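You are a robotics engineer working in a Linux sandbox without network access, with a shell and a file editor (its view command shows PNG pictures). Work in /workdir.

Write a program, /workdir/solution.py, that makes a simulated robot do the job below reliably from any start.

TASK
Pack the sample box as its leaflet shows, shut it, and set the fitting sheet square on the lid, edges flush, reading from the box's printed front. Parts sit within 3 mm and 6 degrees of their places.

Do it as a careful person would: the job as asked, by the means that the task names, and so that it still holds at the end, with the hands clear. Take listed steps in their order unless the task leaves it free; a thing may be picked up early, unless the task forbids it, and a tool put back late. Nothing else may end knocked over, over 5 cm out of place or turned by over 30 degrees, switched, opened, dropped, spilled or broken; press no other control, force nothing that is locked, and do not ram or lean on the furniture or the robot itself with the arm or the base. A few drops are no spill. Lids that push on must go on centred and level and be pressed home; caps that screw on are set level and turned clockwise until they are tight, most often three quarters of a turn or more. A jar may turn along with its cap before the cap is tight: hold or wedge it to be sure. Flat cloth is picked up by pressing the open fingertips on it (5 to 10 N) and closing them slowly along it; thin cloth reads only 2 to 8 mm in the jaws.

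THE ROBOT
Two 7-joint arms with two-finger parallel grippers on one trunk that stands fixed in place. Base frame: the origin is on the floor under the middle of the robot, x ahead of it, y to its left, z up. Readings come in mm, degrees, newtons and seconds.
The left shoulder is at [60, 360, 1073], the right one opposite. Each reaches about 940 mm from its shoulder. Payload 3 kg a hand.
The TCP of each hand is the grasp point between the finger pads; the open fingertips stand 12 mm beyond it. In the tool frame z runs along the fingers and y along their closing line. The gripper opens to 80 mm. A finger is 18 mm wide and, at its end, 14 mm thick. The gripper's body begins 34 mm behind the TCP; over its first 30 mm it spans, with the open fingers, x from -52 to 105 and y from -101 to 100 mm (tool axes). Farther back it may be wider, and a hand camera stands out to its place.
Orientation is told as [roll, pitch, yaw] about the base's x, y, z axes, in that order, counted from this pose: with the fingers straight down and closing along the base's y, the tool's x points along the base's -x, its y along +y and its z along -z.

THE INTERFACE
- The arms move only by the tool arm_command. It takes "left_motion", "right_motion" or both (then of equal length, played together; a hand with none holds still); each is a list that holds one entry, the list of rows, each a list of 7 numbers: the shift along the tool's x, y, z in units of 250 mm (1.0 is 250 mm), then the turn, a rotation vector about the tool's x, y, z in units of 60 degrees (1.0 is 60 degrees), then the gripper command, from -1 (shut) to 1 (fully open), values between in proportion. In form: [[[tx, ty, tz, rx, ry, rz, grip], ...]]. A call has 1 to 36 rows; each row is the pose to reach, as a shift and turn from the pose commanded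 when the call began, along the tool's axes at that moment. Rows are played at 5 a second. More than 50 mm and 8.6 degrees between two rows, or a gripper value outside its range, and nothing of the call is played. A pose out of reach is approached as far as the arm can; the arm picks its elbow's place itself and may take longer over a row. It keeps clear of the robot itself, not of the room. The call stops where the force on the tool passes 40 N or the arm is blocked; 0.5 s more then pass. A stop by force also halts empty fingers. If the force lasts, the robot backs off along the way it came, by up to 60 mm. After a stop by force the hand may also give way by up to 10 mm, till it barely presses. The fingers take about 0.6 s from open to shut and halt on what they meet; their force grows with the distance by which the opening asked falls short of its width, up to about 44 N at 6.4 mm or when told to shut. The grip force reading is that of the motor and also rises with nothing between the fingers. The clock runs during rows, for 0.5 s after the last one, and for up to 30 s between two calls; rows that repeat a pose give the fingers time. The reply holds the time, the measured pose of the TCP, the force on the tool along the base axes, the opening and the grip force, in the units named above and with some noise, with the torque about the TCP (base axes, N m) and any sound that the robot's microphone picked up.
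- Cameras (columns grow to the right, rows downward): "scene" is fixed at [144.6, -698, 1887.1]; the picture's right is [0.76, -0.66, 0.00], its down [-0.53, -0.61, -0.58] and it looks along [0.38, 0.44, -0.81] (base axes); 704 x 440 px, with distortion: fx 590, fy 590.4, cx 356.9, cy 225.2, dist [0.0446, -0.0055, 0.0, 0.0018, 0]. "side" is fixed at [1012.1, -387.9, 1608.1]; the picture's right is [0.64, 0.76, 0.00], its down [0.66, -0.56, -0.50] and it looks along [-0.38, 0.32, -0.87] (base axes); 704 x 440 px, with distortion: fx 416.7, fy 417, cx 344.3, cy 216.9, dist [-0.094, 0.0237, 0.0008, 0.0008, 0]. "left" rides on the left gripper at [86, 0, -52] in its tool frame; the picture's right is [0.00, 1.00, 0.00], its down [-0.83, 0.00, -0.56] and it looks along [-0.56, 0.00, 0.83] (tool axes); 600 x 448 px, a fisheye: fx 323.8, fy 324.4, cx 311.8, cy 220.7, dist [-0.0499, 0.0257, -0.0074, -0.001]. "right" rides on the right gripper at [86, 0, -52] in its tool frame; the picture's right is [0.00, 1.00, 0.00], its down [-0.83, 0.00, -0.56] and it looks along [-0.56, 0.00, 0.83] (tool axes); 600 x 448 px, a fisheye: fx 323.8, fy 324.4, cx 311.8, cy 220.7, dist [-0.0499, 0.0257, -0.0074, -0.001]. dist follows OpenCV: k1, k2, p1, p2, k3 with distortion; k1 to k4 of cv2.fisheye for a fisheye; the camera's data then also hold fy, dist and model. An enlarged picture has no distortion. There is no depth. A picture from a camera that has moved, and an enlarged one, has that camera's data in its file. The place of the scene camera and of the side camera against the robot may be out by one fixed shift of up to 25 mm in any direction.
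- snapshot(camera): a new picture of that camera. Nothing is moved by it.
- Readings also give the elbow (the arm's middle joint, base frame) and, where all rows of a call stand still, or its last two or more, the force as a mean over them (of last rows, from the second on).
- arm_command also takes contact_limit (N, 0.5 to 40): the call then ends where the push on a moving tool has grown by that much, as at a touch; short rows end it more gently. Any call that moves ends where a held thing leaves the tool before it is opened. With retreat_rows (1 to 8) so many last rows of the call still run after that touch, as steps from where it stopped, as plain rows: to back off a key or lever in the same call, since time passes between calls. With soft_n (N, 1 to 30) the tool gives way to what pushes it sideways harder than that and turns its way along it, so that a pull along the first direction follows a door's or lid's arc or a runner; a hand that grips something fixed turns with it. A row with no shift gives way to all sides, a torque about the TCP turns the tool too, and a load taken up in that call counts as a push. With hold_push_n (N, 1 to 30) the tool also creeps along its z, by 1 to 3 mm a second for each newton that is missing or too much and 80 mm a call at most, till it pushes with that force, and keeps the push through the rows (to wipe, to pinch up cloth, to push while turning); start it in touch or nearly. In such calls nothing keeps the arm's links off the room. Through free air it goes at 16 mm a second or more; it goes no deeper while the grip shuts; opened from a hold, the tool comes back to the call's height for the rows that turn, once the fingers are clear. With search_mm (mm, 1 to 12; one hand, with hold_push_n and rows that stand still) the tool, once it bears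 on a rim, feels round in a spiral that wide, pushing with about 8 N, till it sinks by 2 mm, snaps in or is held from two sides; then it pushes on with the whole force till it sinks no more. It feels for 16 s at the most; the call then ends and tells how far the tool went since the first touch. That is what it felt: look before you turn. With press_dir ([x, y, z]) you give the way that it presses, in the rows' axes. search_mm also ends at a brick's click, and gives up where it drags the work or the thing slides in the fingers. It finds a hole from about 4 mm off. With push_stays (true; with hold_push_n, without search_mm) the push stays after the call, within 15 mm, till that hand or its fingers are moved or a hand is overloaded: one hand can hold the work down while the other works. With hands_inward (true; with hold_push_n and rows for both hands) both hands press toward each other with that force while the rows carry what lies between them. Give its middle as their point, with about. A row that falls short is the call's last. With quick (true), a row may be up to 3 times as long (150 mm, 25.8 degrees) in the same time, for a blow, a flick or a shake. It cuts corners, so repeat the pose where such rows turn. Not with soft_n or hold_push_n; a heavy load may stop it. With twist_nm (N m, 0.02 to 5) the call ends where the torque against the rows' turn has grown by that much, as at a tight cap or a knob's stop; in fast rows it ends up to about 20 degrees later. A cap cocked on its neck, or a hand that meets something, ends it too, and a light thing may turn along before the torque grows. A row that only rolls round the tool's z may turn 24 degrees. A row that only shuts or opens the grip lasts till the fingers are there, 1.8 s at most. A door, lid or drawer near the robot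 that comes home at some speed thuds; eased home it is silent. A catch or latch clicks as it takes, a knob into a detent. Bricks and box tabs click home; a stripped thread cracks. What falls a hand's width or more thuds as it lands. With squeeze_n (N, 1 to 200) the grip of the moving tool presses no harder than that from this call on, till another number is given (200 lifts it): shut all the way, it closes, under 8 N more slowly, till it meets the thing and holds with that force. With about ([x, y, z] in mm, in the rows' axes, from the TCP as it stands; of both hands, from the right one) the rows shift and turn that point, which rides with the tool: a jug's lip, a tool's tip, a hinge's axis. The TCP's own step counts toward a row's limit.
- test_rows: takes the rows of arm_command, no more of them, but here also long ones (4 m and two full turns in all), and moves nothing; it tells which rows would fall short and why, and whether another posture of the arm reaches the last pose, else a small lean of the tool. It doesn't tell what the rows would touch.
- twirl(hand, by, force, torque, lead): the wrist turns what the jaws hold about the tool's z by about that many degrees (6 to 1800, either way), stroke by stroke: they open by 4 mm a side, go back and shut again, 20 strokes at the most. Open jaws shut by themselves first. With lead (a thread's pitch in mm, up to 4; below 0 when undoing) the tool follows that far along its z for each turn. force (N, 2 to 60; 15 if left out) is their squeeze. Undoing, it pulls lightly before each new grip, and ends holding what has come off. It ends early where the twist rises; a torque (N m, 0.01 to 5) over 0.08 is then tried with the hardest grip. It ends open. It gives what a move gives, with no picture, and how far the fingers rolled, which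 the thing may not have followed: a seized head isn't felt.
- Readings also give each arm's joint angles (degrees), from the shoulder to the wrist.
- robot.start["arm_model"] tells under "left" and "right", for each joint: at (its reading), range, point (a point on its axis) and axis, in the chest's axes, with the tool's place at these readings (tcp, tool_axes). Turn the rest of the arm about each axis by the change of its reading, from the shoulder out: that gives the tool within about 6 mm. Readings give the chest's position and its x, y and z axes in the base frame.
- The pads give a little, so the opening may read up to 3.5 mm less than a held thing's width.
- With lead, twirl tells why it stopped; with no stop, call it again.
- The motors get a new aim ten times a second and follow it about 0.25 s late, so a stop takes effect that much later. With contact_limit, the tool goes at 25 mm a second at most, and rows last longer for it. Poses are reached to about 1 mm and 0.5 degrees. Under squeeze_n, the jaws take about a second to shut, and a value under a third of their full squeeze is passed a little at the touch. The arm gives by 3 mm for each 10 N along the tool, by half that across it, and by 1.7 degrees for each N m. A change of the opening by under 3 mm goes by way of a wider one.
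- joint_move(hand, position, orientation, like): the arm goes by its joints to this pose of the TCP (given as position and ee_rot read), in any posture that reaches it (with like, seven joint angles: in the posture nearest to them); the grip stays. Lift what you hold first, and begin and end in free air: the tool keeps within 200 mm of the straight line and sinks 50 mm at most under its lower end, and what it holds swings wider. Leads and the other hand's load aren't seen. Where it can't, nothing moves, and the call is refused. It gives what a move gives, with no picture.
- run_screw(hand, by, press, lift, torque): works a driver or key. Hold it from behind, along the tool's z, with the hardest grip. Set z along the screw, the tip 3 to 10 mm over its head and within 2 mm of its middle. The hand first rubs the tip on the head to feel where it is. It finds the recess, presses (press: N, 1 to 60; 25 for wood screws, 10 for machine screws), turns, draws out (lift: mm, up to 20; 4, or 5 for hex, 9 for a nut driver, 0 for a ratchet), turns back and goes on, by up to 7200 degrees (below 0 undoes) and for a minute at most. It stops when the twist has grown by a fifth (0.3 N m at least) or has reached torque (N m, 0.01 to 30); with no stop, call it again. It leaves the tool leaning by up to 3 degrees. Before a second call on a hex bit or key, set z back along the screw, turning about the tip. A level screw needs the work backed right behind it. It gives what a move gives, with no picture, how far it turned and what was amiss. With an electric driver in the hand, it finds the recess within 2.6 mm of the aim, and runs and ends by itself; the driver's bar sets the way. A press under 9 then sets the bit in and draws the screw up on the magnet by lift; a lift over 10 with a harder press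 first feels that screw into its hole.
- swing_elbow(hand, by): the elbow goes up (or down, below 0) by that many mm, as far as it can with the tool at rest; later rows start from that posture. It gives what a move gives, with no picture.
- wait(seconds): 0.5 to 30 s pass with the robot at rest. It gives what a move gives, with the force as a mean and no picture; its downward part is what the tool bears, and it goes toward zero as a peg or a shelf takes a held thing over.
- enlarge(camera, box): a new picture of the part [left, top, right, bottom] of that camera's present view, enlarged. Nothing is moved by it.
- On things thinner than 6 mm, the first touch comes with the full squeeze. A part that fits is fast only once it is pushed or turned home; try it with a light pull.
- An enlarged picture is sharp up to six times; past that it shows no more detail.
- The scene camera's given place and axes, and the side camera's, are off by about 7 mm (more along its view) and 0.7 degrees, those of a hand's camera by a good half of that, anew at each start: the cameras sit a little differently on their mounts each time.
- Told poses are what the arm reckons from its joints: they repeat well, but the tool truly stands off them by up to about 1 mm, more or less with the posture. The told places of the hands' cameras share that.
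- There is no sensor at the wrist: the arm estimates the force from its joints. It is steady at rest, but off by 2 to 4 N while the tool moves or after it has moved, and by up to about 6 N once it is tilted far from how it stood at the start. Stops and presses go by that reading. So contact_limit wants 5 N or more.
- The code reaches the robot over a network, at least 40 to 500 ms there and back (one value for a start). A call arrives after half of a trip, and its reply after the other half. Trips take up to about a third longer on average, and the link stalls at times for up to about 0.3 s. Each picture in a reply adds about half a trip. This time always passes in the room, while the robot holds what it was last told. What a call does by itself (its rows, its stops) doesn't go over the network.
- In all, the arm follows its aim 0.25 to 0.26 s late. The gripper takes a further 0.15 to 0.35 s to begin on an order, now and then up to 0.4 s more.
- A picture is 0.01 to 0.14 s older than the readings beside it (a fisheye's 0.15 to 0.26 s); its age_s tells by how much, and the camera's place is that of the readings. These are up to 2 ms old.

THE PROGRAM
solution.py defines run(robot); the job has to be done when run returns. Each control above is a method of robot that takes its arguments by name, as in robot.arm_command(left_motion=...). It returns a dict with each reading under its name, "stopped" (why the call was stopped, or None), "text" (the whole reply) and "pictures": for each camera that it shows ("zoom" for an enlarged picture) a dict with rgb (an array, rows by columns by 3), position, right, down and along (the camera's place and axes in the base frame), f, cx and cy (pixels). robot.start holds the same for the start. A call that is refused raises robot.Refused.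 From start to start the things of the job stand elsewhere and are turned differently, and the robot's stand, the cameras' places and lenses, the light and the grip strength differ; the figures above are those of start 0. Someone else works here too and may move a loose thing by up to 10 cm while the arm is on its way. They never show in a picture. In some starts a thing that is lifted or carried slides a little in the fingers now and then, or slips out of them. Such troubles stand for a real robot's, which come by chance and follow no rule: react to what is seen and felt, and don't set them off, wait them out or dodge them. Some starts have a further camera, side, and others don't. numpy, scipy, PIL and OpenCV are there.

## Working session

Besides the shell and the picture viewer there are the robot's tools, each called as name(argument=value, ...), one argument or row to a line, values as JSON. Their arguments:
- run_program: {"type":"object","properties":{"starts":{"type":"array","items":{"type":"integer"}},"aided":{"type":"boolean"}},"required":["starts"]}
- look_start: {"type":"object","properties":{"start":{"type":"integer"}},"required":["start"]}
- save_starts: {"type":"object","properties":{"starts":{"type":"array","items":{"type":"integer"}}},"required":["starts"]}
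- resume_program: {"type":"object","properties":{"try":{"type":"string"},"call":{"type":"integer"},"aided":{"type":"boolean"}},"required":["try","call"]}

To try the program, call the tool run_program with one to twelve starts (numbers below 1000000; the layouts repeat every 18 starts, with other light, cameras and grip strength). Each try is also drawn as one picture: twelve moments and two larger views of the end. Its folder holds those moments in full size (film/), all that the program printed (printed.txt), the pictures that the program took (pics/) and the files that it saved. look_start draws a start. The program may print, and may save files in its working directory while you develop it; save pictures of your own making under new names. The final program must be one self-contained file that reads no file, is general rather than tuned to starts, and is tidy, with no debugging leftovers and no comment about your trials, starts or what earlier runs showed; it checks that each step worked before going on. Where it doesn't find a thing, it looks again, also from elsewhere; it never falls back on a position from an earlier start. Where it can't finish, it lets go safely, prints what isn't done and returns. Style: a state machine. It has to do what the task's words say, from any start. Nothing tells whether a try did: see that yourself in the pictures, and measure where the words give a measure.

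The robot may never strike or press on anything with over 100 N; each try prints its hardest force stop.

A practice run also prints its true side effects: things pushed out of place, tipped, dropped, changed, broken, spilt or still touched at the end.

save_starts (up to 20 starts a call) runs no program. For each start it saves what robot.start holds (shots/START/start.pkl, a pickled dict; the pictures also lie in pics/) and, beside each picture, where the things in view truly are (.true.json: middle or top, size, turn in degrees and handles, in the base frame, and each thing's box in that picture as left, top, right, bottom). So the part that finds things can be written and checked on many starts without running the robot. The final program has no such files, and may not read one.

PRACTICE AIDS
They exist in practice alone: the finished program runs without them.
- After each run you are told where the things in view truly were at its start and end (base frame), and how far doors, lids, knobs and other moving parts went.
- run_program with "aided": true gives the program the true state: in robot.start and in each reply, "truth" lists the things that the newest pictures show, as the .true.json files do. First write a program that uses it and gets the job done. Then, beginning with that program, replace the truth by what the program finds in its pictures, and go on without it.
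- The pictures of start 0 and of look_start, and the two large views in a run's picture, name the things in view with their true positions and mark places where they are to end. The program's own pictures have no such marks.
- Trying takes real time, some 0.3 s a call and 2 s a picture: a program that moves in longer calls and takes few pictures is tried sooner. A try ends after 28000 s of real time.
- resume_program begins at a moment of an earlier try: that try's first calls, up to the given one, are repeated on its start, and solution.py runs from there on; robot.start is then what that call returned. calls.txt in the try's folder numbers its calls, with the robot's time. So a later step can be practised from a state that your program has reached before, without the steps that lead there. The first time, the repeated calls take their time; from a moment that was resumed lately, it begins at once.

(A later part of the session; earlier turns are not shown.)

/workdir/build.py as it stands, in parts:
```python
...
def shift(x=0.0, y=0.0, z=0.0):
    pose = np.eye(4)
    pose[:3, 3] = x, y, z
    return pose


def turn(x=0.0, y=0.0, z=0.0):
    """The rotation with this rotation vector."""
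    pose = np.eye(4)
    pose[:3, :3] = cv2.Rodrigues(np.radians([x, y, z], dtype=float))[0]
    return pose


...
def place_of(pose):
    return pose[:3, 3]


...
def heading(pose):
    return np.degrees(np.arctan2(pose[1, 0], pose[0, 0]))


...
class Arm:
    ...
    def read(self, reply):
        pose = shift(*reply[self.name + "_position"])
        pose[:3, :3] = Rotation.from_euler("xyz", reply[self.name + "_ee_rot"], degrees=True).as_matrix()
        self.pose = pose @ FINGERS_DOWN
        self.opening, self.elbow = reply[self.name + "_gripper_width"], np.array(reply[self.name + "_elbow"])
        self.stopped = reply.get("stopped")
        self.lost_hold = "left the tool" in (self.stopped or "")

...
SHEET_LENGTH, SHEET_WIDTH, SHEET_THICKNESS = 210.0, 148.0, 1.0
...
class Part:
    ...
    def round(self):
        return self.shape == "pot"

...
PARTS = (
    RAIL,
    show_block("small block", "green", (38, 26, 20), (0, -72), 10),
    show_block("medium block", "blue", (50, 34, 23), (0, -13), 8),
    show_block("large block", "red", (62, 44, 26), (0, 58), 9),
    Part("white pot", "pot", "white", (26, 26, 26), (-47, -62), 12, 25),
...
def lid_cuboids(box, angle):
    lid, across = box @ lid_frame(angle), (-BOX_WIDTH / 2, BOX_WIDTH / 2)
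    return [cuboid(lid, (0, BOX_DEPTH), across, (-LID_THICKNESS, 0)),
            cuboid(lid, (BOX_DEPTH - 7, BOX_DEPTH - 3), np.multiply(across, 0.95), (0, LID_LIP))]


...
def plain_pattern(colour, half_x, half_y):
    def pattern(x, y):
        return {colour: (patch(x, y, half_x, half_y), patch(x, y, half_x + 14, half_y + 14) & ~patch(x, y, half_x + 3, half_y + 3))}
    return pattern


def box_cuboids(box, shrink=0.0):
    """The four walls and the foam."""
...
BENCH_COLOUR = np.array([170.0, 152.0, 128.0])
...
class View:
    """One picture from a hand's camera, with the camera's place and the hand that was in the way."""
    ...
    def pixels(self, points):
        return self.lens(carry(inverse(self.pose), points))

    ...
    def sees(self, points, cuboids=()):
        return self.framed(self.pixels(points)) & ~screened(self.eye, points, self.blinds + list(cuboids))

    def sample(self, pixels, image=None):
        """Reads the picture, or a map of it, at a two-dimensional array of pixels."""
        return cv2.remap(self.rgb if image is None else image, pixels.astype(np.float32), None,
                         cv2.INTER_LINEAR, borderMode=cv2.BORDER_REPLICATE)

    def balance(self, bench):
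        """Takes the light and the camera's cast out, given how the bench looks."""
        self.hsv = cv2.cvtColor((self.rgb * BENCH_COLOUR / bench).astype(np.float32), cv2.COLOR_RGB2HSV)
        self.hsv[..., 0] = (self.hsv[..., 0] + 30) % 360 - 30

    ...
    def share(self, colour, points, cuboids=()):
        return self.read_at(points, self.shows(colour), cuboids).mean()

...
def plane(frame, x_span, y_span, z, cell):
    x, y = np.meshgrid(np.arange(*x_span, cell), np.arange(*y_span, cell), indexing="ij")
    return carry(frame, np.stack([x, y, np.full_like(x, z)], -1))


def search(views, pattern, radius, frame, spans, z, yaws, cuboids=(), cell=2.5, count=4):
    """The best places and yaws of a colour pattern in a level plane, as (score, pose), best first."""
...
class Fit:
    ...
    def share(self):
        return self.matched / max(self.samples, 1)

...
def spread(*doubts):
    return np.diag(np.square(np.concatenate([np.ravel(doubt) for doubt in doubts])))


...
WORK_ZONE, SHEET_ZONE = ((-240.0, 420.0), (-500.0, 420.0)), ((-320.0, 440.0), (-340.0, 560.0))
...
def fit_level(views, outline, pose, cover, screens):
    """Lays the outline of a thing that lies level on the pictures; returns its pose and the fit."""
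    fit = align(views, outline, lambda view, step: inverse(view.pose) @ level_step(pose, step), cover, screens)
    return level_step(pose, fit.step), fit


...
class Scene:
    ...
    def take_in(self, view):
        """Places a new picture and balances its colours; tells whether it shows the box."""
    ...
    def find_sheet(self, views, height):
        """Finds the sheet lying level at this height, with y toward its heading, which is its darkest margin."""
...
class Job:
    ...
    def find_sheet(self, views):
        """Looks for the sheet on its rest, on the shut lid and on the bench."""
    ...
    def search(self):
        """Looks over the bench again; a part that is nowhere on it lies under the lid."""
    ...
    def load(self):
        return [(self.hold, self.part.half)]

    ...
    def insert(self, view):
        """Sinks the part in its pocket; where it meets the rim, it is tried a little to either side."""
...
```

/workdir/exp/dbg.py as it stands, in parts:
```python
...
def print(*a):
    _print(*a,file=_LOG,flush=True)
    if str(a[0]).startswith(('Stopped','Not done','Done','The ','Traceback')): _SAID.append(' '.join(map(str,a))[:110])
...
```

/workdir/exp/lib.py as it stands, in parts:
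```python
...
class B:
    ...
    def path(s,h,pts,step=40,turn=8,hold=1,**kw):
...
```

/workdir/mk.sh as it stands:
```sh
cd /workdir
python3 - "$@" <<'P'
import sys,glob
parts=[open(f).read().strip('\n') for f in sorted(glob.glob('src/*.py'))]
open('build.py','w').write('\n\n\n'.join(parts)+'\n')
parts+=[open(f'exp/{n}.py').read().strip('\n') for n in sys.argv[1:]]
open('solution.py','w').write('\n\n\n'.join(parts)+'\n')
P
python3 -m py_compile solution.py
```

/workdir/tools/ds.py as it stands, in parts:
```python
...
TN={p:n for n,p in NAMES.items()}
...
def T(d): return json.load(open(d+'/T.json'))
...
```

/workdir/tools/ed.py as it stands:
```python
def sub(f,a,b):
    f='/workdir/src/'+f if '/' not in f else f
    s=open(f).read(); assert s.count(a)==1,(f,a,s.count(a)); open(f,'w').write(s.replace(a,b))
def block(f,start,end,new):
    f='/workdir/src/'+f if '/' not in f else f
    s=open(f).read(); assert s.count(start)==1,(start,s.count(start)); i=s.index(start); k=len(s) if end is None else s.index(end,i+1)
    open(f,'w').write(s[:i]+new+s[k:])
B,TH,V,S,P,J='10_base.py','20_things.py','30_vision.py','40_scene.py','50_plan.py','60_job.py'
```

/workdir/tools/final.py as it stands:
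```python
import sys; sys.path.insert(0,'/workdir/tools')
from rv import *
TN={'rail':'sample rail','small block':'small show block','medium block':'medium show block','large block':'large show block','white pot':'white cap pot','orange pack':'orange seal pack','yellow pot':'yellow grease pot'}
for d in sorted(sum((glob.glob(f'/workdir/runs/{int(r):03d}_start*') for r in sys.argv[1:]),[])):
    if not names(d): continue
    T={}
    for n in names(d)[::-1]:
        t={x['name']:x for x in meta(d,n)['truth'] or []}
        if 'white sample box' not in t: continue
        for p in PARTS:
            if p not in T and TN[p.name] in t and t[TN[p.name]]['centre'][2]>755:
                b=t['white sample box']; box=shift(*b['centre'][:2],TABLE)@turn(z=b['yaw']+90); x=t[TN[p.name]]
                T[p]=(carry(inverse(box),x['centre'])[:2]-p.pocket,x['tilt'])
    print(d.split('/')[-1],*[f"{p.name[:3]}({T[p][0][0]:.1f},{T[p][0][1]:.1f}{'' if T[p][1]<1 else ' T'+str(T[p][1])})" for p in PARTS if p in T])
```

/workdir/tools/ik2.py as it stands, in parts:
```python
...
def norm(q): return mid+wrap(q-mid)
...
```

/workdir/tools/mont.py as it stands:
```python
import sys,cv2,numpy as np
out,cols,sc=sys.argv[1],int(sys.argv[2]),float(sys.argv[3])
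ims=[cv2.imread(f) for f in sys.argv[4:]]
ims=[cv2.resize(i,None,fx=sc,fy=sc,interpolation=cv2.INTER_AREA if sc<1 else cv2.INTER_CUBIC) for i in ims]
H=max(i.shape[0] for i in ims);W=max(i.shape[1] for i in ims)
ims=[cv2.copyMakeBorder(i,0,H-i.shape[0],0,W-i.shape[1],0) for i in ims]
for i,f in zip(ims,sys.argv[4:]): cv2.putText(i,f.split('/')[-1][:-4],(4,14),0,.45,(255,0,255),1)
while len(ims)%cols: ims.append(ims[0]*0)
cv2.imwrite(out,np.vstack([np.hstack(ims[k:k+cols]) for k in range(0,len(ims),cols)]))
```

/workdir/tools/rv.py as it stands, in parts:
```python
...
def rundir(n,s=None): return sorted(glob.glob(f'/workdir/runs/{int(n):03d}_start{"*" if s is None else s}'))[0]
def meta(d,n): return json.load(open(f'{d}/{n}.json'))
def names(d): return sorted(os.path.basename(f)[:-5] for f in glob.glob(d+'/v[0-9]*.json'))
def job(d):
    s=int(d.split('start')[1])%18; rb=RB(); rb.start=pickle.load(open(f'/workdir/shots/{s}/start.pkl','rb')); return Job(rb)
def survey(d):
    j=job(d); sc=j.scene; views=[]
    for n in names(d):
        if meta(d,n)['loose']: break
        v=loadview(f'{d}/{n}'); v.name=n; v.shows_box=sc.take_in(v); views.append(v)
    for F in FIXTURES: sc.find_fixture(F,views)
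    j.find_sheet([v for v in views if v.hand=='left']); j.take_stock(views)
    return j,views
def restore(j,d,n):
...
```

run_program(
  starts=[81,82,83,84,85,86,87,88,89],
  aided=true,
)

```text
start 81: the program ran to its end; ended at 691 s after 365 calls; force stops 0; side effects: none; picture: runs/046_start81/film.png
truly, at the start (base frame, mm): white sample box middle [566.0, 49.0, 759.0], turned -98.0 degrees; sample rail middle [793.0, -226.0, 740.0], turned 123.0 degrees; large show block middle [582.0, -233.0, 743.0], turned -129.0 degrees; medium show block middle [498.0, -234.0, 741.0], turned -157.0 degrees; small show block middle [770.0, -46.0, 740.0], turned -33.0 degrees; yellow grease pot middle [685.0, -278.0, 744.0], turned 114.0 degrees; white cap pot middle [487.0, -102.0, 743.0], turned 99.0 degrees; orange seal pack middle [643.0, -114.0, 742.0], turned -64.0 degrees; fitting sheet middle [680.0, 290.0, 765.0], turned 17.0 degrees; blue camera head middle [572.0, -338.0, 779.0], turned -90.0 degrees; green magnet head middle [634.0, -338.0, 781.0], turned -90.0 degrees; red probe head middle [696.0, -338.0, 775.0], turned -90.0 degrees; tool block middle [665.0, -338.0, 763.0], turned -90.0 degrees; dock post middle [645.0, -428.0, 775.0], turned -94.0 degrees; yellow nozzle head middle [758.0, -338.0, 776.0], turned -90.0 degrees; sample box lid middle [710.0, 29.0, 827.0], turned to 150.0 degrees (shut 0.0, open 150.0)
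truly, at the end (base frame, mm): white sample box middle [569.0, 46.0, 759.0], turned -99.0 degrees; sample rail middle [614.0, 39.0, 764.0], turned 82.0 degrees; large show block middle [579.0, 103.0, 767.0], turned -99.0 degrees; medium show block middle [567.0, 34.0, 765.0], turned -99.0 degrees; small show block middle [559.0, -25.0, 764.0], turned -99.0 degrees; yellow grease pot middle [533.0, 115.0, 768.0], turned -7.0 degrees; white cap pot middle [514.0, -8.0, 767.0], turned -127.0 degrees; orange seal pack middle [521.0, 53.0, 766.0], turned 81.0 degrees; fitting sheet middle [680.0, 290.0, 765.0], turned 17.0 degrees; blue camera head middle [572.0, -338.0, 779.0], turned -90.0 degrees; green magnet head middle [634.0, -338.0, 781.0], turned -90.0 degrees; dock post middle [645.0, -428.0, 775.0], turned -94.0 degrees; red probe head middle [696.0, -338.0, 775.0], turned -90.0 degrees; tool block middle [665.0, -338.0, 763.0], turned -90.0 degrees
truly, parts that move: sample box lid turns from 0 (shut) to 150 (open) degrees: 150 at the start, -0 to 150 on the way, -0 at the end
Stopped: could not find the sheet | Not done: set the sheet on the lid

start 82: the program ran to its end; ended at 500 s after 295 calls; force stops 0; side effects: none; picture: runs/046_start82/film.png
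truly, at the start (base frame, mm): white sample box middle [596.0, -53.0, 759.0], turned -79.0 degrees; sample rail middle [791.0, -312.0, 740.0], turned -91.0 degrees; large show block middle [691.0, -271.0, 743.0], turned -142.0 degrees; medium show block middle [866.0, -290.0, 741.0], turned -96.0 degrees; small show block middle [597.0, -349.0, 740.0], turned 125.0 degrees; yellow grease pot middle [477.0, -316.0, 744.0], turned -56.0 degrees; white cap pot middle [744.0, -357.0, 743.0], turned -140.0 degrees; orange seal pack middle [585.0, -265.0, 742.0], turned -101.0 degrees; fitting sheet middle [615.0, 190.0, 765.0], turned -17.0 degrees; sample box lid middle [739.0, -25.0, 827.0], turned to 150.0 degrees (shut 0.0, open 150.0); blue camera head middle [572.0, -438.0, 779.0], turned -90.0 degrees; green magnet head middle [634.0, -438.0, 781.0], turned -90.0 degrees; sheet rest middle [615.0, 190.0, 747.0], turned -101.0 degrees; red probe head middle [696.0, -438.0, 775.0], turned -90.0 degrees; tool block middle [665.0, -438.0, 763.0], turned -90.0 degrees; dock post middle [645.0, -528.0, 775.0], turned -94.0 degrees
truly, at the end (base frame, mm): white sample box middle [598.0, -53.0, 759.0], turned -79.0 degrees; sample rail middle [643.0, -44.0, 764.0], turned 101.0 degrees; large show block middle [588.0, 4.0, 767.0], turned -79.0 degrees; medium show block middle [602.0, -66.0, 765.0], turned 101.0 degrees; small show block middle [611.0, -123.0, 764.0], turned -79.0 degrees; yellow grease pot middle [540.0, -1.0, 768.0], turned 79.0 degrees; white cap pot middle [563.0, -123.0, 767.0], turned 132.0 degrees; orange seal pack middle [551.0, -62.0, 766.0], turned 100.0 degrees; fitting sheet middle [599.0, -54.0, 791.0], turned -79.0 degrees; blue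 camera head middle [572.0, -438.0, 779.0], turned -90.0 degrees; green magnet head middle [634.0, -438.0, 781.0], turned -90.0 degrees; red probe head middle [696.0, -438.0, 775.0], turned -90.0 degrees; dock post middle [645.0, -528.0, 775.0], turned -94.0 degrees; tool block middle [665.0, -438.0, 763.0], turned -90.0 degrees
truly, parts that move: sample box lid turns from 0 (shut) to 150 (open) degrees: 150 at the start, -0 to 150 on the way, -0 at the end
Done.

start 83: the program ran to its end; ended at 616 s after 365 calls; force stops 0; side effects: none; picture: runs/046_start83/film.png
truly, at the start (base frame, mm): white sample box middle [680.0, -100.0, 759.0], turned -90.0 degrees; sample rail middle [887.0, -326.0, 740.0], turned 106.0 degrees; large show block middle [844.0, -188.0, 743.0], turned 173.0 degrees; medium show block middle [589.0, -347.0, 741.0], turned 142.0 degrees; small show block middle [637.0, -421.0, 740.0], turned -40.0 degrees; yellow grease pot middle [747.0, -336.0, 744.0], turned -125.0 degrees; white cap pot middle [602.0, -282.0, 743.0], turned -22.0 degrees; orange seal pack middle [697.0, -260.0, 742.0], turned -13.0 degrees; fitting sheet middle [750.0, 128.0, 765.0], turned -17.0 degrees; blue camera head middle [672.0, -488.0, 779.0], turned -90.0 degrees; green magnet head middle [734.0, -488.0, 781.0], turned -90.0 degrees; red probe head middle [796.0, -488.0, 775.0], turned -90.0 degrees; tool block middle [765.0, -488.0, 763.0], turned -90.0 degrees; dock post middle [745.0, -578.0, 775.0], turned -94.0 degrees; sheet rest middle [750.0, 128.0, 747.0], turned -101.0 degrees; yellow nozzle head middle [858.0, -488.0, 776.0], turned -90.0 degrees
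truly, at the end (base frame, mm): white sample box middle [680.0, -100.0, 759.0], turned -90.0 degrees; sample rail middle [726.0, -99.0, 764.0], turned 90.0 degrees; large show block middle [680.0, -42.0, 767.0], turned 89.0 degrees; medium show block middle [681.0, -113.0, 765.0], turned -91.0 degrees; small show block middle [680.0, -171.0, 764.0], turned 90.0 degrees; yellow grease pot middle [633.0, -38.0, 768.0], turned 10.0 degrees; white cap pot middle [633.0, -162.0, 767.0], turned 98.0 degrees; orange seal pack middle [632.0, -100.0, 766.0], turned 89.0 degrees; fitting sheet middle [680.0, -100.0, 791.0], turned -90.0 degrees; blue camera head middle [672.0, -488.0, 779.0], turned -90.0 degrees; green magnet head middle [734.0, -488.0, 781.0], turned -90.0 degrees
truly, parts that move: sample box lid turns from 0 (shut) to 150 (open) degrees: 150 at the start, -0 to 150 on the way, -0 at the end
Done.

start 84: the program ran to its end; ended at 542 s after 302 calls; force stops 0; side effects: none; picture: runs/046_start84/film.png
truly, at the start (base frame, mm): white sample box middle [631.0, 101.0, 759.0], turned -91.0 degrees; sample rail middle [791.0, -196.0, 740.0], turned 8.0 degrees; large show block middle [474.0, -37.0, 743.0], turned -151.0 degrees; medium show block middle [656.0, -186.0, 741.0], turned 20.0 degrees; small show block middle [471.0, -143.0, 740.0], turned 117.0 degrees; yellow grease pot middle [643.0, -86.0, 744.0], turned -89.0 degrees; white cap pot middle [512.0, 44.0, 743.0], turned 7.0 degrees; orange seal pack middle [569.0, -101.0, 742.0], turned 142.0 degrees; fitting sheet middle [707.0, 348.0, 765.0], turned 8.0 degrees; green magnet head middle [634.0, -288.0, 781.0], turned -90.0 degrees; blue camera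 head middle [572.0, -288.0, 779.0], turned -90.0 degrees; red probe head middle [696.0, -288.0, 775.0], turned -90.0 degrees; tool block middle [665.0, -288.0, 763.0], turned -90.0 degrees; yellow nozzle head middle [758.0, -288.0, 776.0], turned -90.0 degrees; dock post middle [645.0, -378.0, 775.0], turned -94.0 degrees; sheet rest middle [707.0, 348.0, 747.0], turned -76.0 degrees
truly, at the end (base frame, mm): white sample box middle [632.0, 101.0, 759.0], turned -92.0 degrees; sample rail middle [678.0, 99.0, 764.0], turned 88.0 degrees; large show block middle [634.0, 159.0, 767.0], turned -92.0 degrees; medium show block middle [632.0, 88.0, 765.0], turned 88.0 degrees; small show block middle [630.0, 29.0, 764.0], turned 88.0 degrees; yellow grease pot middle [587.0, 164.0, 768.0], turned 15.0 degrees; white cap pot middle [582.0, 40.0, 767.0], turned 7.0 degrees; orange seal pack middle [583.0, 101.0, 766.0], turned 88.0 degrees; fitting sheet middle [633.0, 100.0, 791.0], turned -92.0 degrees; blue camera head middle [572.0, -288.0, 779.0], turned -90.0 degrees; green magnet head middle [634.0, -288.0, 781.0], turned -90.0 degrees; dock post middle [645.0, -378.0, 775.0], turned -94.0 degrees; red probe head middle [696.0, -288.0, 775.0], turned -90.0 degrees; dock beam middle [560.0, -598.0, 747.0], turned -90.0 degrees; tool block middle [665.0, -288.0, 763.0], turned -90.0 degrees; beam rest middle [560.0, -598.0, 736.0], turned -90.0 degrees
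truly, parts that move: sample box lid turns from 0 (shut) to 150 (open) degrees: 150 at the start, -0 to 150 on the way, -0 at the end
Done.

start 85: the program ran to its end; ended at 639 s after 359 calls; force stops 0; side effects: none; picture: runs/046_start85/film.png
truly, at the start (base frame, mm): white sample box middle [607.0, 49.0, 759.0], turned -90.0 degrees; sample rail middle [881.0, -265.0, 740.0], turned 42.0 degrees; large show block middle [484.0, -164.0, 743.0], turned 172.0 degrees; medium show block middle [587.0, -228.0, 741.0], turned 165.0 degrees; small show block middle [608.0, -138.0, 740.0], turned -72.0 degrees; yellow grease pot middle [755.0, -26.0, 744.0], turned -23.0 degrees; white cap pot middle [775.0, -193.0, 743.0], turned -119.0 degrees; orange seal pack middle [488.0, -4.0, 742.0], turned -60.0 degrees; fitting sheet middle [705.0, 288.0, 765.0], turned 10.0 degrees; blue camera head middle [572.0, -338.0, 779.0], turned -90.0 degrees; green magnet head middle [634.0, -338.0, 781.0], turned -90.0 degrees; red probe head middle [696.0, -338.0, 775.0], turned -90.0 degrees; tool block middle [665.0, -338.0, 763.0], turned -90.0 degrees; sheet rest middle [705.0, 288.0, 747.0], turned -74.0 degrees; dock post middle [645.0, -428.0, 775.0], turned -94.0 degrees; sample box lid middle [753.0, 49.0, 827.0], turned to 150.0 degrees (shut 0.0, open 150.0)
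truly, at the end (base frame, mm): white sample box middle [609.0, 48.0, 759.0], turned -90.0 degrees; sample rail middle [656.0, 48.0, 764.0], turned 90.0 degrees; large show block middle [609.0, 106.0, 767.0], turned -90.0 degrees; medium show block middle [609.0, 36.0, 765.0], turned 90.0 degrees; small show block middle [608.0, -25.0, 764.0], turned -90.0 degrees; yellow grease pot middle [563.0, 110.0, 768.0], turned -36.0 degrees; white cap pot middle [561.0, -13.0, 767.0], turned 1.0 degrees; fitting sheet middle [609.0, 47.0, 791.0], turned -90.0 degrees; blue camera head middle [572.0, -338.0, 779.0], turned -90.0 degrees; green magnet head middle [634.0, -338.0, 781.0], turned -90.0 degrees; dock post middle [645.0, -428.0, 775.0], turned -94.0 degrees; red probe head middle [696.0, -338.0, 775.0], turned -90.0 degrees; tool block middle [665.0, -338.0, 763.0], turned -90.0 degrees
truly, parts that move: sample box lid turns from 0 (shut) to 150 (open) degrees: 150 at the start, -0 to 150 on the way, -0 at the end
The medium block slipped out of the fingers. | Done.

start 86: the program ran to its end; ended at 722 s after 346 calls; force stops 0; side effects: none; picture: runs/046_start86/film.png
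truly, at the start (base frame, mm): white sample box middle [584.0, -34.0, 759.0], turned -88.0 degrees; sample rail middle [782.0, -248.0, 740.0], turned -90.0 degrees; large show block middle [812.0, -92.0, 743.0], turned -71.0 degrees; medium show block middle [564.0, -302.0, 741.0], turned 44.0 degrees; small show block middle [731.0, -247.0, 740.0], turned -43.0 degrees; yellow grease pot middle [723.0, -158.0, 744.0], turned -150.0 degrees; white cap pot middle [522.0, -233.0, 743.0], turned 65.0 degrees; orange seal pack middle [649.0, -242.0, 742.0], turned 27.0 degrees; fitting sheet middle [610.0, 192.0, 765.0], turned -14.0 degrees; green magnet head middle [634.0, -438.0, 781.0], turned -90.0 degrees; blue camera head middle [572.0, -438.0, 779.0], turned -90.0 degrees; red probe head middle [696.0, -438.0, 775.0], turned -90.0 degrees; sheet rest middle [610.0, 192.0, 747.0], turned -98.0 degrees; tool block middle [665.0, -438.0, 763.0], turned -90.0 degrees; yellow nozzle head middle [758.0, -438.0, 776.0], turned -90.0 degrees; dock post middle [645.0, -528.0, 775.0], turned -94.0 degrees
truly, at the end (base frame, mm): white sample box middle [587.0, -35.0, 759.0], turned -88.0 degrees; sample rail middle [634.0, -34.0, 764.0], turned -88.0 degrees; large show block middle [585.0, 23.0, 767.0], turned -88.0 degrees; medium show block middle [588.0, -48.0, 765.0], turned 92.0 degrees; small show block middle [590.0, -106.0, 764.0], turned -88.0 degrees; yellow grease pot middle [538.0, 25.0, 768.0], turned -60.0 degrees; white cap pot middle [542.0, -99.0, 767.0], turned -175.0 degrees; orange seal pack middle [539.0, -37.0, 766.0], turned 92.0 degrees; fitting sheet middle [588.0, -36.0, 791.0], turned -88.0 degrees; blue camera head middle [572.0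, -438.0, 779.0], turned -90.0 degrees; green magnet head middle [634.0, -438.0, 781.0], turned -90.0 degrees; red probe head middle [696.0, -438.0, 775.0], turned -90.0 degrees; dock post middle [645.0, -528.0, 775.0], turned -94.0 degrees; tool block middle [665.0, -438.0, 763.0], turned -90.0 degrees
truly, parts that move: sample box lid turns from 0 (shut) to 150 (open) degrees: 150 at the start, -0 to 150 on the way, -0 at the end
Done.

start 87: the program ran to its end; ended at 580 s after 357 calls; force stops 0; side effects: none; picture: runs/046_start87/film.png
truly, at the start (base frame, mm): white sample box middle [619.0, 59.0, 759.0], turned -85.0 degrees; sample rail middle [856.0, -119.0, 740.0], turned 132.0 degrees; large show block middle [749.0, -126.0, 743.0], turned -24.0 degrees; medium show block middle [723.0, -239.0, 741.0], turned 56.0 degrees; small show block middle [603.0, -197.0, 740.0], turned 15.0 degrees; yellow grease pot middle [815.0, 55.0, 744.0], turned -7.0 degrees; white cap pot middle [798.0, -233.0, 743.0], turned -112.0 degrees; orange seal pack middle [648.0, -113.0, 742.0], turned 77.0 degrees; fitting sheet middle [715.0, 272.0, 765.0], turned -2.0 degrees; blue camera head middle [622.0, -338.0, 779.0], turned -90.0 degrees; green magnet head middle [684.0, -338.0, 781.0], turned -90.0 degrees; red probe head middle [746.0, -338.0, 775.0], turned -90.0 degrees; dock post middle [695.0, -428.0, 775.0], turned -94.0 degrees; tool block middle [715.0, -338.0, 763.0], turned -90.0 degrees; yellow nozzle head middle [808.0, -338.0, 776.0], turned -90.0 degrees; dock post middle [795.0, -428.0, 775.0], turned -85.0 degrees
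truly, at the end (base frame, mm): white sample box middle [620.0, 60.0, 759.0], turned -85.0 degrees; large show block middle [615.0, 119.0, 767.0], turned 95.0 degrees; medium show block middle [621.0, 48.0, 765.0], turned 95.0 degrees; yellow grease pot middle [567.0, 119.0, 768.0], turned 62.0 degrees; white cap pot middle [578.0, -5.0, 767.0], turned 144.0 degrees; orange seal pack middle [572.0, 57.0, 766.0], turned -85.0 degrees; fitting sheet middle [621.0, 60.0, 791.0], turned -85.0 degrees; blue camera head middle [622.0, -338.0, 779.0], turned -90.0 degrees; green magnet head middle [684.0, -338.0, 781.0], turned -90.0 degrees; dock post middle [695.0, -428.0, 775.0], turned -94.0 degrees
truly, parts that move: sample box lid turns from 0 (shut) to 150 (open) degrees: 150 at the start, -0 to 150 on the way, -0 at the end
Done.

start 88: the program ran to its end; ended at 574 s after 331 calls; force stops 0; side effects: none; picture: runs/046_start88/film.png
truly, at the start (base frame, mm): white sample box middle [628.0, 15.0, 759.0], turned -96.0 degrees; sample rail middle [800.0, -106.0, 740.0], turned 42.0 degrees; large show block middle [482.0, -113.0, 743.0], turned -72.0 degrees; medium show block middle [507.0, -232.0, 741.0], turned 86.0 degrees; small show block middle [639.0, -166.0, 740.0], turned 56.0 degrees; yellow grease pot middle [651.0, -301.0, 744.0], turned -163.0 degrees; white cap pot middle [813.0, -263.0, 743.0], turned 27.0 degrees; orange seal pack middle [561.0, -198.0, 742.0], turned -105.0 degrees; fitting sheet middle [680.0, 250.0, 765.0], turned -11.0 degrees; sample box lid middle [773.0, 0.0, 827.0], turned to 150.0 degrees (shut 0.0, open 150.0); blue camera head middle [572.0, -388.0, 779.0], turned -90.0 degrees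; sheet rest middle [680.0, 250.0, 747.0], turned -95.0 degrees; green magnet head middle [634.0, -388.0, 781.0], turned -90.0 degrees; red probe head middle [696.0, -388.0, 775.0], turned -90.0 degrees; tool block middle [665.0, -388.0, 763.0], turned -90.0 degrees; dock post middle [645.0, -478.0, 775.0], turned -94.0 degrees
truly, at the end (base frame, mm): white sample box middle [630.0, 9.0, 759.0], turned -97.0 degrees; sample rail middle [676.0, 2.0, 764.0], turned -98.0 degrees; large show block middle [638.0, 66.0, 767.0], turned -97.0 degrees; medium show block middle [628.0, -4.0, 765.0], turned 82.0 degrees; small show block middle [620.0, -63.0, 764.0], turned 82.0 degrees; yellow grease pot middle [591.0, 76.0, 768.0], turned 91.0 degrees; white cap pot middle [575.0, -47.0, 767.0], turned 161.0 degrees; orange seal pack middle [581.0, 15.0, 766.0], turned 82.0 degrees; fitting sheet middle [631.0, 8.0, 791.0], turned -97.0 degrees; blue camera head middle [572.0, -388.0, 779.0], turned -90.0 degrees; green magnet head middle [634.0, -388.0, 781.0], turned -90.0 degrees; dock post middle [645.0, -478.0, 775.0], turned -94.0 degrees; red probe head middle [696.0, -388.0, 775.0], turned -90.0 degrees; tool block middle [665.0, -388.0, 763.0], turned -90.0 degrees
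truly, parts that move: sample box lid turns from 0 (shut) to 150 (open) degrees: 150 at the start, -0 to 150 on the way, -0 at the end
Done.

start 89: the program ran to its end; ended at 718 s after 406 calls; force stops 0; side effects: none; picture: runs/046_start89/film.png
truly, at the start (base frame, mm): white sample box middle [611.0, 85.0, 759.0], turned -88.0 degrees; sample rail middle [787.0, 6.0, 740.0], turned 20.0 degrees; large show block middle [486.0, 14.0, 743.0], turned 82.0 degrees; medium show block middle [718.0, -114.0, 741.0], turned -32.0 degrees; small show block middle [621.0, -136.0, 740.0], turned 39.0 degrees; yellow grease pot middle [490.0, -92.0, 744.0], turned -91.0 degrees; white cap pot middle [497.0, -195.0, 743.0], turned -63.0 degrees; orange seal pack middle [564.0, -86.0, 742.0], turned -89.0 degrees; fitting sheet middle [716.0, 315.0, 765.0], turned 4.0 degrees; blue camera head middle [572.0, -288.0, 779.0], turned -90.0 degrees; green magnet head middle [634.0, -288.0, 781.0], turned -90.0 degrees; red probe head middle [696.0, -288.0, 775.0], turned -90.0 degrees; tool block middle [665.0, -288.0, 763.0], turned -90.0 degrees; yellow nozzle head middle [758.0, -288.0, 776.0], turned -90.0 degrees; dock post middle [645.0, -378.0, 775.0], turned -94.0 degrees; sample box lid middle [757.0, 89.0, 827.0], turned to 150.0 degrees (shut 0.0, open 150.0)
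truly, at the end (base frame, mm): white sample box middle [611.0, 78.0, 759.0], turned -90.0 degrees; sample rail middle [657.0, 78.0, 764.0], turned -90.0 degrees; large show block middle [612.0, 136.0, 767.0], turned -90.0 degrees; medium show block middle [612.0, 65.0, 765.0], turned 90.0 degrees; small show block middle [611.0, 7.0, 764.0], turned 90.0 degrees; yellow grease pot middle [564.0, 140.0, 768.0], turned 13.0 degrees; white cap pot middle [563.0, 16.0, 767.0], turned 41.0 degrees; orange seal pack middle [563.0, 78.0, 766.0], turned 90.0 degrees; fitting sheet middle [612.0, 78.0, 791.0], turned -90.0 degrees; blue camera head middle [572.0, -288.0, 779.0], turned -90.0 degrees; green magnet head middle [634.0, -288.0, 781.0], turned -90.0 degrees; dock post middle [645.0, -378.0, 775.0], turned -94.0 degrees; red probe head middle [696.0, -288.0, 775.0], turned -90.0 degrees; dock beam middle [560.0, -598.0, 747.0], turned -90.0 degrees; tool block middle [665.0, -288.0, 763.0], turned -90.0 degrees; beam rest middle [560.0, -598.0, 736.0], turned -90.0 degrees
truly, parts that move: sample box lid turns from 0 (shut) to 150 (open) degrees: 150 at the start, -0 to 150 on the way, -0 at the end
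Done.
```

```bash
cd /workdir && grep -n "sheet" runs/046_start81/log.txt | cut -c1-120 | head -12; grep -A12 -m1 "locate_sheet" runs/046_start81/log.txt | cut -c1-120; python3 tools/final.py 46; ls runs/046_start81/v*.png | tail -4
```

```text
5:   v022 sheet None
164:#316 t=575 locate_sheet 
165:#324 t=589 locate_sheet 
166:#332 t=608 locate_sheet 
167:#340 t=627 locate_sheet 
168:#348 t=646 locate_sheet 
169:#356 t=664 locate_sheet 
171:#364 t=684 locate_sheet 
172:Stopped: could not find the sheet
173:Not done: set the sheet on the lid
#316 t=575 locate_sheet 
#324 t=589 locate_sheet 
#332 t=608 locate_sheet 
#340 t=627 locate_sheet 
#348 t=646 locate_sheet 
#356 t=664 locate_sheet 
   v358 no box
#364 t=684 locate_sheet 
Stopped: could not find the sheet
Not done: set the sheet on the lid
calls 365 time 691.0 cpu 65
046_start81 rai(-0.5,0.1) sma(1.2,0.3) med(-0.1,0.8) lar(1.0,-0.1) whi(1.1,0.1) ora(0.5,-0.6) yel(0.6,0.5)
046_start82 rai(-0.1,0.2) sma(-0.6,0.8) med(1.4,-0.5) lar(1.1,-0.1) whi(-0.7,-0.0) ora(1.1,0.1) yel(-0.0,0.1)
046_start83 rai(0.0,1.0) sma(0.0,1.0) med(1.0,0.0) lar(0.0,0.0) whi(0.0,0.0) ora(1.0,0.0) yel(0.0,0.0)
046_start84 rai(0.0,-0.4) sma(0.5,-0.0) med(0.5,0.0) lar(-0.0,0.0) whi(-0.8,-0.7) ora(0.0,-1.7) yel(-0.2,-0.6)
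046_start85 rai(1.0,0.0) sma(-1.0,-1.0) med(0.0,1.0) lar(0.0,0.0) whi(-1.0,1.0) ora(0.0,0.0) yel(1.0,0.0)
046_start86 rai(1.0,-0.6) sma(0.5,0.9) med(0.5,-0.0) lar(0.0,0.0) whi(-0.2,-0.4) ora(1.0,-0.3) yel(0.1,-0.3)
046_start87 rai(1.2,-0.1) sma(-0.2,0.7) med(-0.0,1.0) lar(0.2,1.2) whi(-0.5,0.9) ora(0.9,1.2) yel(-0.7,1.4)
046_start88 rai(0.5,-1.3) sma(-1.2,-0.7) med(-0.4,-0.1) lar(1.0,-0.4) whi(-0.8,-0.3) ora(-0.4,-0.0) yel(0.1,-0.3)
046_start89 rai(0.0,0.0) sma(0.0,1.0) med(1.0,0.0) lar(1.0,0.0) whi(-1.0,0.0) ora(1.0,0.0) yel(0.0,0.0)
runs/046_start81/v358.png
runs/046_start81/v360.png
runs/046_start81/v362.png
runs/046_start81/v364.png
```

```bash
cd /workdir && rm -f /tmp/a.png; python3 tools/mont.py /tmp/a.png 4 0.6 runs/046_start81/v318.png runs/046_start81/v320.png runs/046_start81/v322.png runs/046_start81/v324.png; cat > /tmp/t.py <<'E'
import sys; sys.path.insert(0,'/workdir/tools')
from rv import *
d=rundir(46,81); j=job(d); V=[]
for n in ('v318','v320','v322','v324'):
    v,m=restore(j,d,n); j.scene.take_in(v); V.append(v)
    t=[x for x in m['truth'] if x['name']=='fitting sheet']
    if t: T=shift(*t[0]['centre'])@turn(z=t[0]['yaw'])
sc=j.scene; print(sc.bench)
pts=plane(T,(-95,95),(-65,65),0,5).reshape(-1,3)
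for v in V:
    p=pts[v.sees(pts)]; 
    if len(p): 
        h=v.sample(v.pixels(p)[None],v.hsv)[0]; print(len(p),'white',v.share('white',pts),'hsv',np.percentile(h,[20,50,80],axis=0).T.round(2).tolist(),np.median(v.sample(v.pixels(p)[None])[0],0))
screens = lid_cuboids(sc.box, sc.lid) + box_cuboids(sc.box, 0.7)
for s,p in search(V, plain_pattern("white", SHEET_LENGTH / 2, SHEET_WIDTH / 2), 152, sc.box, SHEET_ZONE, 36, range(0, 180, 4), screens, cell=4.0): print(s,place_of(p),heading(p))
print(fit_level(V,sheet_outline,T,spread(4,4,.4,2),screens)[1].share)
E
python3 /tmp/t.py
```

```text
{'right': array([170.61, 155.52, 142.46]), 'left': array([210.25, 202.86, 190.56], dtype=float32)}
414 white 0.0 hsv [[34.19, 34.37, 37.03], [0.16, 0.16, 0.17], [174.36, 176.92, 177.14]] [254.63 254.72 254.71]
988 white 0.0 hsv [[34.02, 34.18, 35.13], [0.16, 0.16, 0.16], [177.65, 179.19, 179.38]] [254.67 254.74 254.74]
988 white 0.0 hsv [[34.09, 34.26, 37.22], [0.14, 0.16, 0.16], [185.53, 194.15, 194.45]] [254.53 254.64 254.68]
964 white 0.008074875 hsv [[33.99, 34.22, 38.62], [0.14, 0.17, 0.17], [194.76, 205.66, 206.11]] [254.35 254.61 254.68]
0.011047962 [843.44 166.32 765.37] 107.2581446431086
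0.011047962 [848.91 149.29 765.37] 107.2581446431086
0.011047962 [857.12 176.36 765.37] 107.2581446431086
0.011047962 [851.96 116.45 765.37] 55.25814464310859
0.996969696969697
```

View /tmp/a.png

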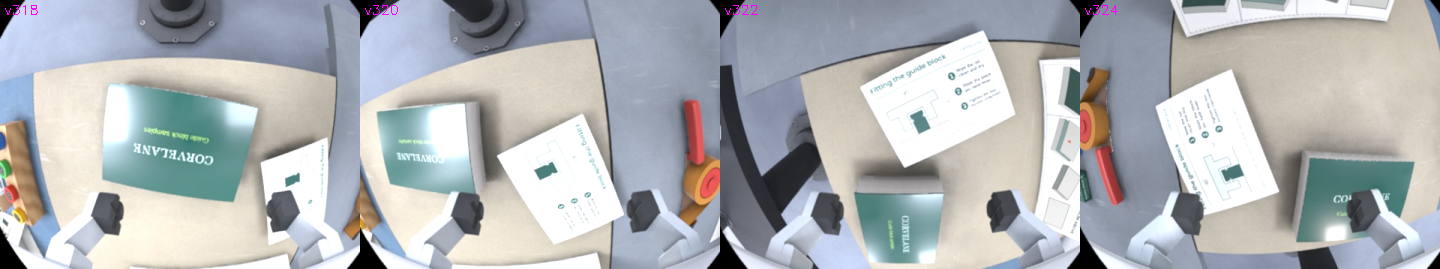

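```bash
cd /workdir && cat > /tmp/t.py <<'E'
import json,glob,numpy as np,collections
R={}
for d in sorted(glob.glob('runs/0*_start*')):
    s=int(d.split('start')[1]); B=collections.defaultdict(list)
    for f in sorted(glob.glob(d+'/v[0-9]*.json'))[::3]:
        m=json.load(open(f))
        for k,x in (m.get('bench') or {}).items(): B[k].append(x)
    if B: R[s]={k:(np.min(v,0),np.median(v,0),np.max(v,0)) for k,v in B.items()}
for h in ('right','left'):
    L=sorted((r[h][1][0],s) for s,r in R.items() if h in r)
    print(h,len(L),'median R pct',np.percentile([x for x,_ in L],[0,10,50,90,100]).round())
    for _,s in L[:3]+L[-5:]: print('  ',s,*[x.round().astype(int) for x in R[s][h]])
E
python3 /tmp/t.py; ls shots | wc -l; ls shots/0 shots/0/pics
```

```text
right 62 median R pct [124. 134. 156. 181. 207.]
   74 [110 105  93] [124 118 105] [146 138 123]
   86 [116 109  93] [124 118 100] [156 147 126]
   2 [117 106  93] [129 117 102] [138 126 110]
   57 [141 129 111] [183 166 145] [192 174 152]
   46 [171 159 135] [184 170 145] [184 170 145]
   10 [153 135 108] [185 163 132] [185 163 132]
   1 [141 134 120] [190 180 163] [199 190 170]
   23 [145 125 103] [207 181 148] [207 181 148]
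left 62 median R pct [108. 139. 160. 190. 216.]
   73 [94 85 71] [108  98  82] [151 138 117]
   12 [109 103  90] [126 118 104] [126 118 104]
   13 [110  99  79] [130 117  96] [165 148 119]
   21 [157 140 115] [193 171 139] [216 191 156]
   11 [157 123  93] [197 154 116] [207 161 122]
   77 [114 103  87] [203 180 154] [225 199 169]
   57 [180 158 135] [207 182 156] [207 182 156]
   81 [127 123 118] [216 208 196] [254 246 230]
18
shots/0:
pics
start.pkl

shots/0/pics:
000_left.json
000_left.png
000_left.true.json
000_right.json
000_right.png
000_right.true.json
000_scene.json
000_scene.png
000_scene.true.json
000_side.json
000_side.png
000_side.true.json
```

```bash
cd /workdir && cat tools/ds.py | head -30; cat > tools/t_bright.py <<'E'
"""offline: survey with pictures made brighter"""
import sys; sys.path.insert(0,'/workdir/tools')
from rv import *
import rv,build
target=float(sys.argv[1]); G={}
_V=build.View.__init__
def init(s,pic,hand,*a):
    pic=dict(pic); pic['rgb']=np.clip(np.asarray(pic['rgb'],float)*G[hand],0,255).round(); _V(s,pic,hand,*a)
build.View.__init__=init
for a in sys.argv[2:]:
    d=rundir(*a.split('_')); N=names(d); m=meta(d,N[12])
    G.update({h:target/m['bench'][h][0] for h in ('right','left')})
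    try: j,views=survey(d)
    except Exception as e: print(a,'ERR',e); continue
    sc=j.scene; T={t['name']:t for n in N[:10] for t in meta(d,n)['truth'] or []}
    out=[f"{p.name[:3]}:"+('-' if p not in sc.loose else f"{np.linalg.norm(sc.loose[p][:2,3]-T[TN[p]]['centre'][:2]):.0f}") for p in PARTS]
    print(a,target,*out,'was',len(m['loose']),'fix',len(sc.fixtures),'sheet',sc.sheet is not None,'nobox',sum(not v.shows_box for v in views),'bench',sc.ground.whole_bench.mean().round(2),'high',(sc.ground.heights>0).mean().round(2),flush=True)
E
(python3 tools/t_bright.py 235 45_74 45_80 46_82 > /tmp/p1.txt 2>&1 &  python3 tools/t_bright.py 170 45_74 45_80 46_82 > /tmp/p2.txt 2>&1; wait); cat /tmp/p1.txt /tmp/p2.txt
```

```text
import sys; sys.path[:0]=['/workdir','/workdir/tools']
import json,glob,time,cv2,numpy as np
from build import *
from cam import loadpic
NAMES=dict(zip(['sample rail','small show block','medium show block','large show block','white cap pot','orange seal pack','yellow grease pot'],PARTS))
TN={p:n for n,p in NAMES.items()}
SETS=sorted(glob.glob('/workdir/runs/009_start*'),key=lambda d:int(d.split('start')[1]))
def loadview(path,hand=None):
    p=loadpic(path); n=path.split('/')[-1]
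    return View(p,hand or p.get('hand') or ('left' if n[0]=='L' else 'right'),np.array(p['tool']),p['width'])
def T(d): return json.load(open(d+'/T.json'))
def truepose(t,part=None):
    return shift(*t['centre'][:2],TABLE+part.half[2])@turn(z=t['yaw'])
def truebox(T):
    t=T['white sample box']; return shift(*t['centre'][:2],TABLE)@turn(z=t['yaw']+90)
def draw(view,items,scale=2,img=None,cuboids=()):
    im=cv2.resize(view.rgb[:,:,::-1].clip(0,255).astype(np.uint8),None,fx=scale,fy=scale,interpolation=cv2.INTER_CUBIC) if img is None else img
    for pose,outline,col in items:
        e=outline(carry(inverse(pose),view.eye)); P=carry(pose,e[:,0]); P=P[view.sees(P,cuboids)]
        for u in (view.pixels(P)+.5)*scale-.5: cv2.circle(im,(int(u[0]*16),int(u[1]*16)),16,col,-1,cv2.LINE_AA,4)
    return im
45_74 235.0 rai:1 sma:1 med:1 lar:1 whi:- ora:- yel:1 was 6 fix 4 sheet False nobox 0 bench 0.35 high 0.11
45_80 235.0 rai:1 sma:0 med:1 lar:0 whi:- ora:- yel:1 was 6 fix 4 sheet True nobox 1 bench 0.31 high 0.11
46_82 235.0 rai:1 sma:1 med:2 lar:1 whi:- ora:- yel:1 was 6 fix 4 sheet False nobox 0 bench 0.34 high 0.08
45_74 170.0 rai:0 sma:0 med:1 lar:1 whi:1 ora:1 yel:1 was 6 fix 4 sheet True nobox 0 bench 0.33 high 0.14
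45_80 170.0 rai:1 sma:0 med:1 lar:0 whi:1 ora:1 yel:1 was 6 fix 4 sheet True nobox 1 bench 0.31 high 0.14
46_82 170.0 rai:1 sma:1 med:2 lar:1 whi:1 ora:1 yel:1 was 6 fix 4 sheet True nobox 0 bench 0.34 high 0.09
```

```bash
cd /workdir && python3 - <<'E'
import sys; sys.path.insert(0,'/workdir/tools')
from ed import *
block(V,'    def balance(self, bench):','        self.hsv[..., 0] =','''    def balance(self, bench):
        """Takes the light and the camera's cast out, given how the bench looks; what is burnt out counts as brighter still."""
        burnt = self.rgb > 248
        rgb = np.where(burnt.all(-1, keepdims=True), 255, self.rgb * BENCH_COLOUR / bench * (1 + 0.15 * burnt))
        self.hsv = cv2.cvtColor(rgb.astype(np.float32), cv2.COLOR_RGB2HSV)
''')
E
sh mk.sh dbg; (for t in 235 200; do python3 tools/t_bright.py $t 45_74 45_80 46_82; done > /tmp/p1.txt 2>&1 & for t in 218 170; do python3 tools/t_bright.py $t 45_74 45_80 46_82; done > /tmp/p2.txt 2>&1; wait); cat /tmp/p1.txt /tmp/p2.txt; cat > /tmp/t.py <<'E'
import sys; sys.path.insert(0,'/workdir/tools')
from rv import *
d=rundir(46,81); j,_=survey(d); print(j.scene.sheet is not None, len(j.scene.fixtures), len(j.scene.loose)); V=[]
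for n in ('v318','v320','v322','v324'):
    v,m=restore(j,d,n); j.scene.take_in(v); V.append(v)
    if len(V)>1: print(j.find_sheet(V), j.scene.sheet is not None and (place_of(j.scene.sheet),heading(j.scene.sheet)))
E
python3 /tmp/t.py
```

```text
45_74 235.0 rai:1 sma:1 med:1 lar:1 whi:0 ora:0 yel:1 was 6 fix 4 sheet True nobox 0 bench 0.32 high 0.15
45_80 235.0 rai:1 sma:0 med:1 lar:0 whi:1 ora:0 yel:1 was 6 fix 4 sheet True nobox 1 bench 0.32 high 0.15
46_82 235.0 rai:1 sma:1 med:2 lar:1 whi:1 ora:1 yel:1 was 6 fix 4 sheet True nobox 0 bench 0.31 high 0.1
45_74 200.0 rai:1 sma:1 med:0 lar:1 whi:0 ora:0 yel:1 was 6 fix 4 sheet True nobox 0 bench 0.33 high 0.14
45_80 200.0 rai:1 sma:0 med:1 lar:0 whi:1 ora:0 yel:1 was 6 fix 4 sheet True nobox 1 bench 0.33 high 0.15
46_82 200.0 rai:1 sma:1 med:2 lar:1 whi:1 ora:1 yel:1 was 6 fix 4 sheet True nobox 0 bench 0.34 high 0.09
45_74 218.0 rai:1 sma:1 med:0 lar:1 whi:0 ora:0 yel:1 was 6 fix 4 sheet True nobox 0 bench 0.34 high 0.14
45_80 218.0 rai:1 sma:0 med:1 lar:0 whi:1 ora:0 yel:1 was 6 fix 4 sheet True nobox 1 bench 0.32 high 0.15
46_82 218.0 rai:2 sma:2 med:2 lar:2 whi:2 ora:2 yel:1 was 6 fix 4 sheet False nobox 0 bench 0.33 high 0.12
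45_74 170.0 rai:0 sma:0 med:1 lar:1 whi:1 ora:1 yel:1 was 6 fix 4 sheet True nobox 0 bench 0.33 high 0.14
45_80 170.0 rai:1 sma:0 med:1 lar:0 whi:1 ora:1 yel:1 was 6 fix 4 sheet True nobox 1 bench 0.31 high 0.14
46_82 170.0 rai:1 sma:1 med:2 lar:1 whi:1 ora:1 yel:1 was 6 fix 4 sheet True nobox 0 bench 0.34 high 0.09
True 4 7
True (array([680.4 , 289.27, 766.34]), np.float64(17.19504911090595))
True (array([680.58, 289.61, 766.47]), np.float64(17.229367769211265))
True (array([680.86, 289.49, 766.38]), np.float64(17.223518699979135))
```

```bash
cd /workdir && cat > /tmp/t.py <<'E'
import sys; sys.argv=['x','218']; exec(open('/workdir/tools/t_bright.py').read())
d=rundir(46,82); N=names(d); m=meta(d,N[12]); G.update({h:target/m['bench'][h][0] for h in ('right','left')})
j,views=survey(d); sc=j.scene; V=[v for v in views if v.hand=='left']
print(sc.state.round(1), m['state'].__class__, np.round(m['state'],1))
screens = lid_cuboids(sc.box, sc.lid) + box_cuboids(sc.box, 0.7)
for s,p in search(V, plain_pattern("white", SHEET_LENGTH / 2, SHEET_WIDTH / 2), 152, sc.box, SHEET_ZONE, 36, range(0, 180, 4), screens, cell=4.0):
    q,f=fit_level(V,sheet_outline,p,spread(4,4,.4,2),screens); print(s,place_of(p),heading(p),f.share,place_of(q),[round(fit_level([v],sheet_outline,p,spread(4,4,.4,2),screens)[1].share,2) for v in V])
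E
python3 /tmp/t.py
```

```text
[ -2.2  -0.3   1.   -0.2   0.2   0.3   2.    0.3   1.2   0.2  -0.3  -0.3 595.4 -51.7 730.1  11.2] <class 'list'> [ -2.4   0.3   0.5  -0.1   0.2   0.2   2.3   1.    0.8   0.3  -0.3  -0.3 595.5 -51.7 730.1  11.1]
0.87342733 [613.17 188.35 766.13] 163.18183819064598 0.6829971181556196 [614.41 190.45 766.06] [np.float64(1.0), np.float64(1.0), np.float64(1.0), np.float64(1.0)]
0.6170686 [630.41 183.61 766.13] 163.18183819064598 0.38935574229691877 [633.18 184.81 765.97] [np.float64(0.47), np.float64(0.51), np.float64(0.51), np.float64(0.53)]
0.60519344 [595.92 193.1  766.13] 163.18183819064598 0.4011627906976744 [592.93 196.81 765.93] [np.float64(0.51), np.float64(0.49), np.float64(1.0), np.float64(0.57)]
0.58246475 [612.35 171.88 766.13] 171.18183819064598 0.44476744186046513 [609.4  173.79 766.26] [np.float64(0.61), np.float64(0.63), np.float64(0.67), np.float64(0.57)]
```

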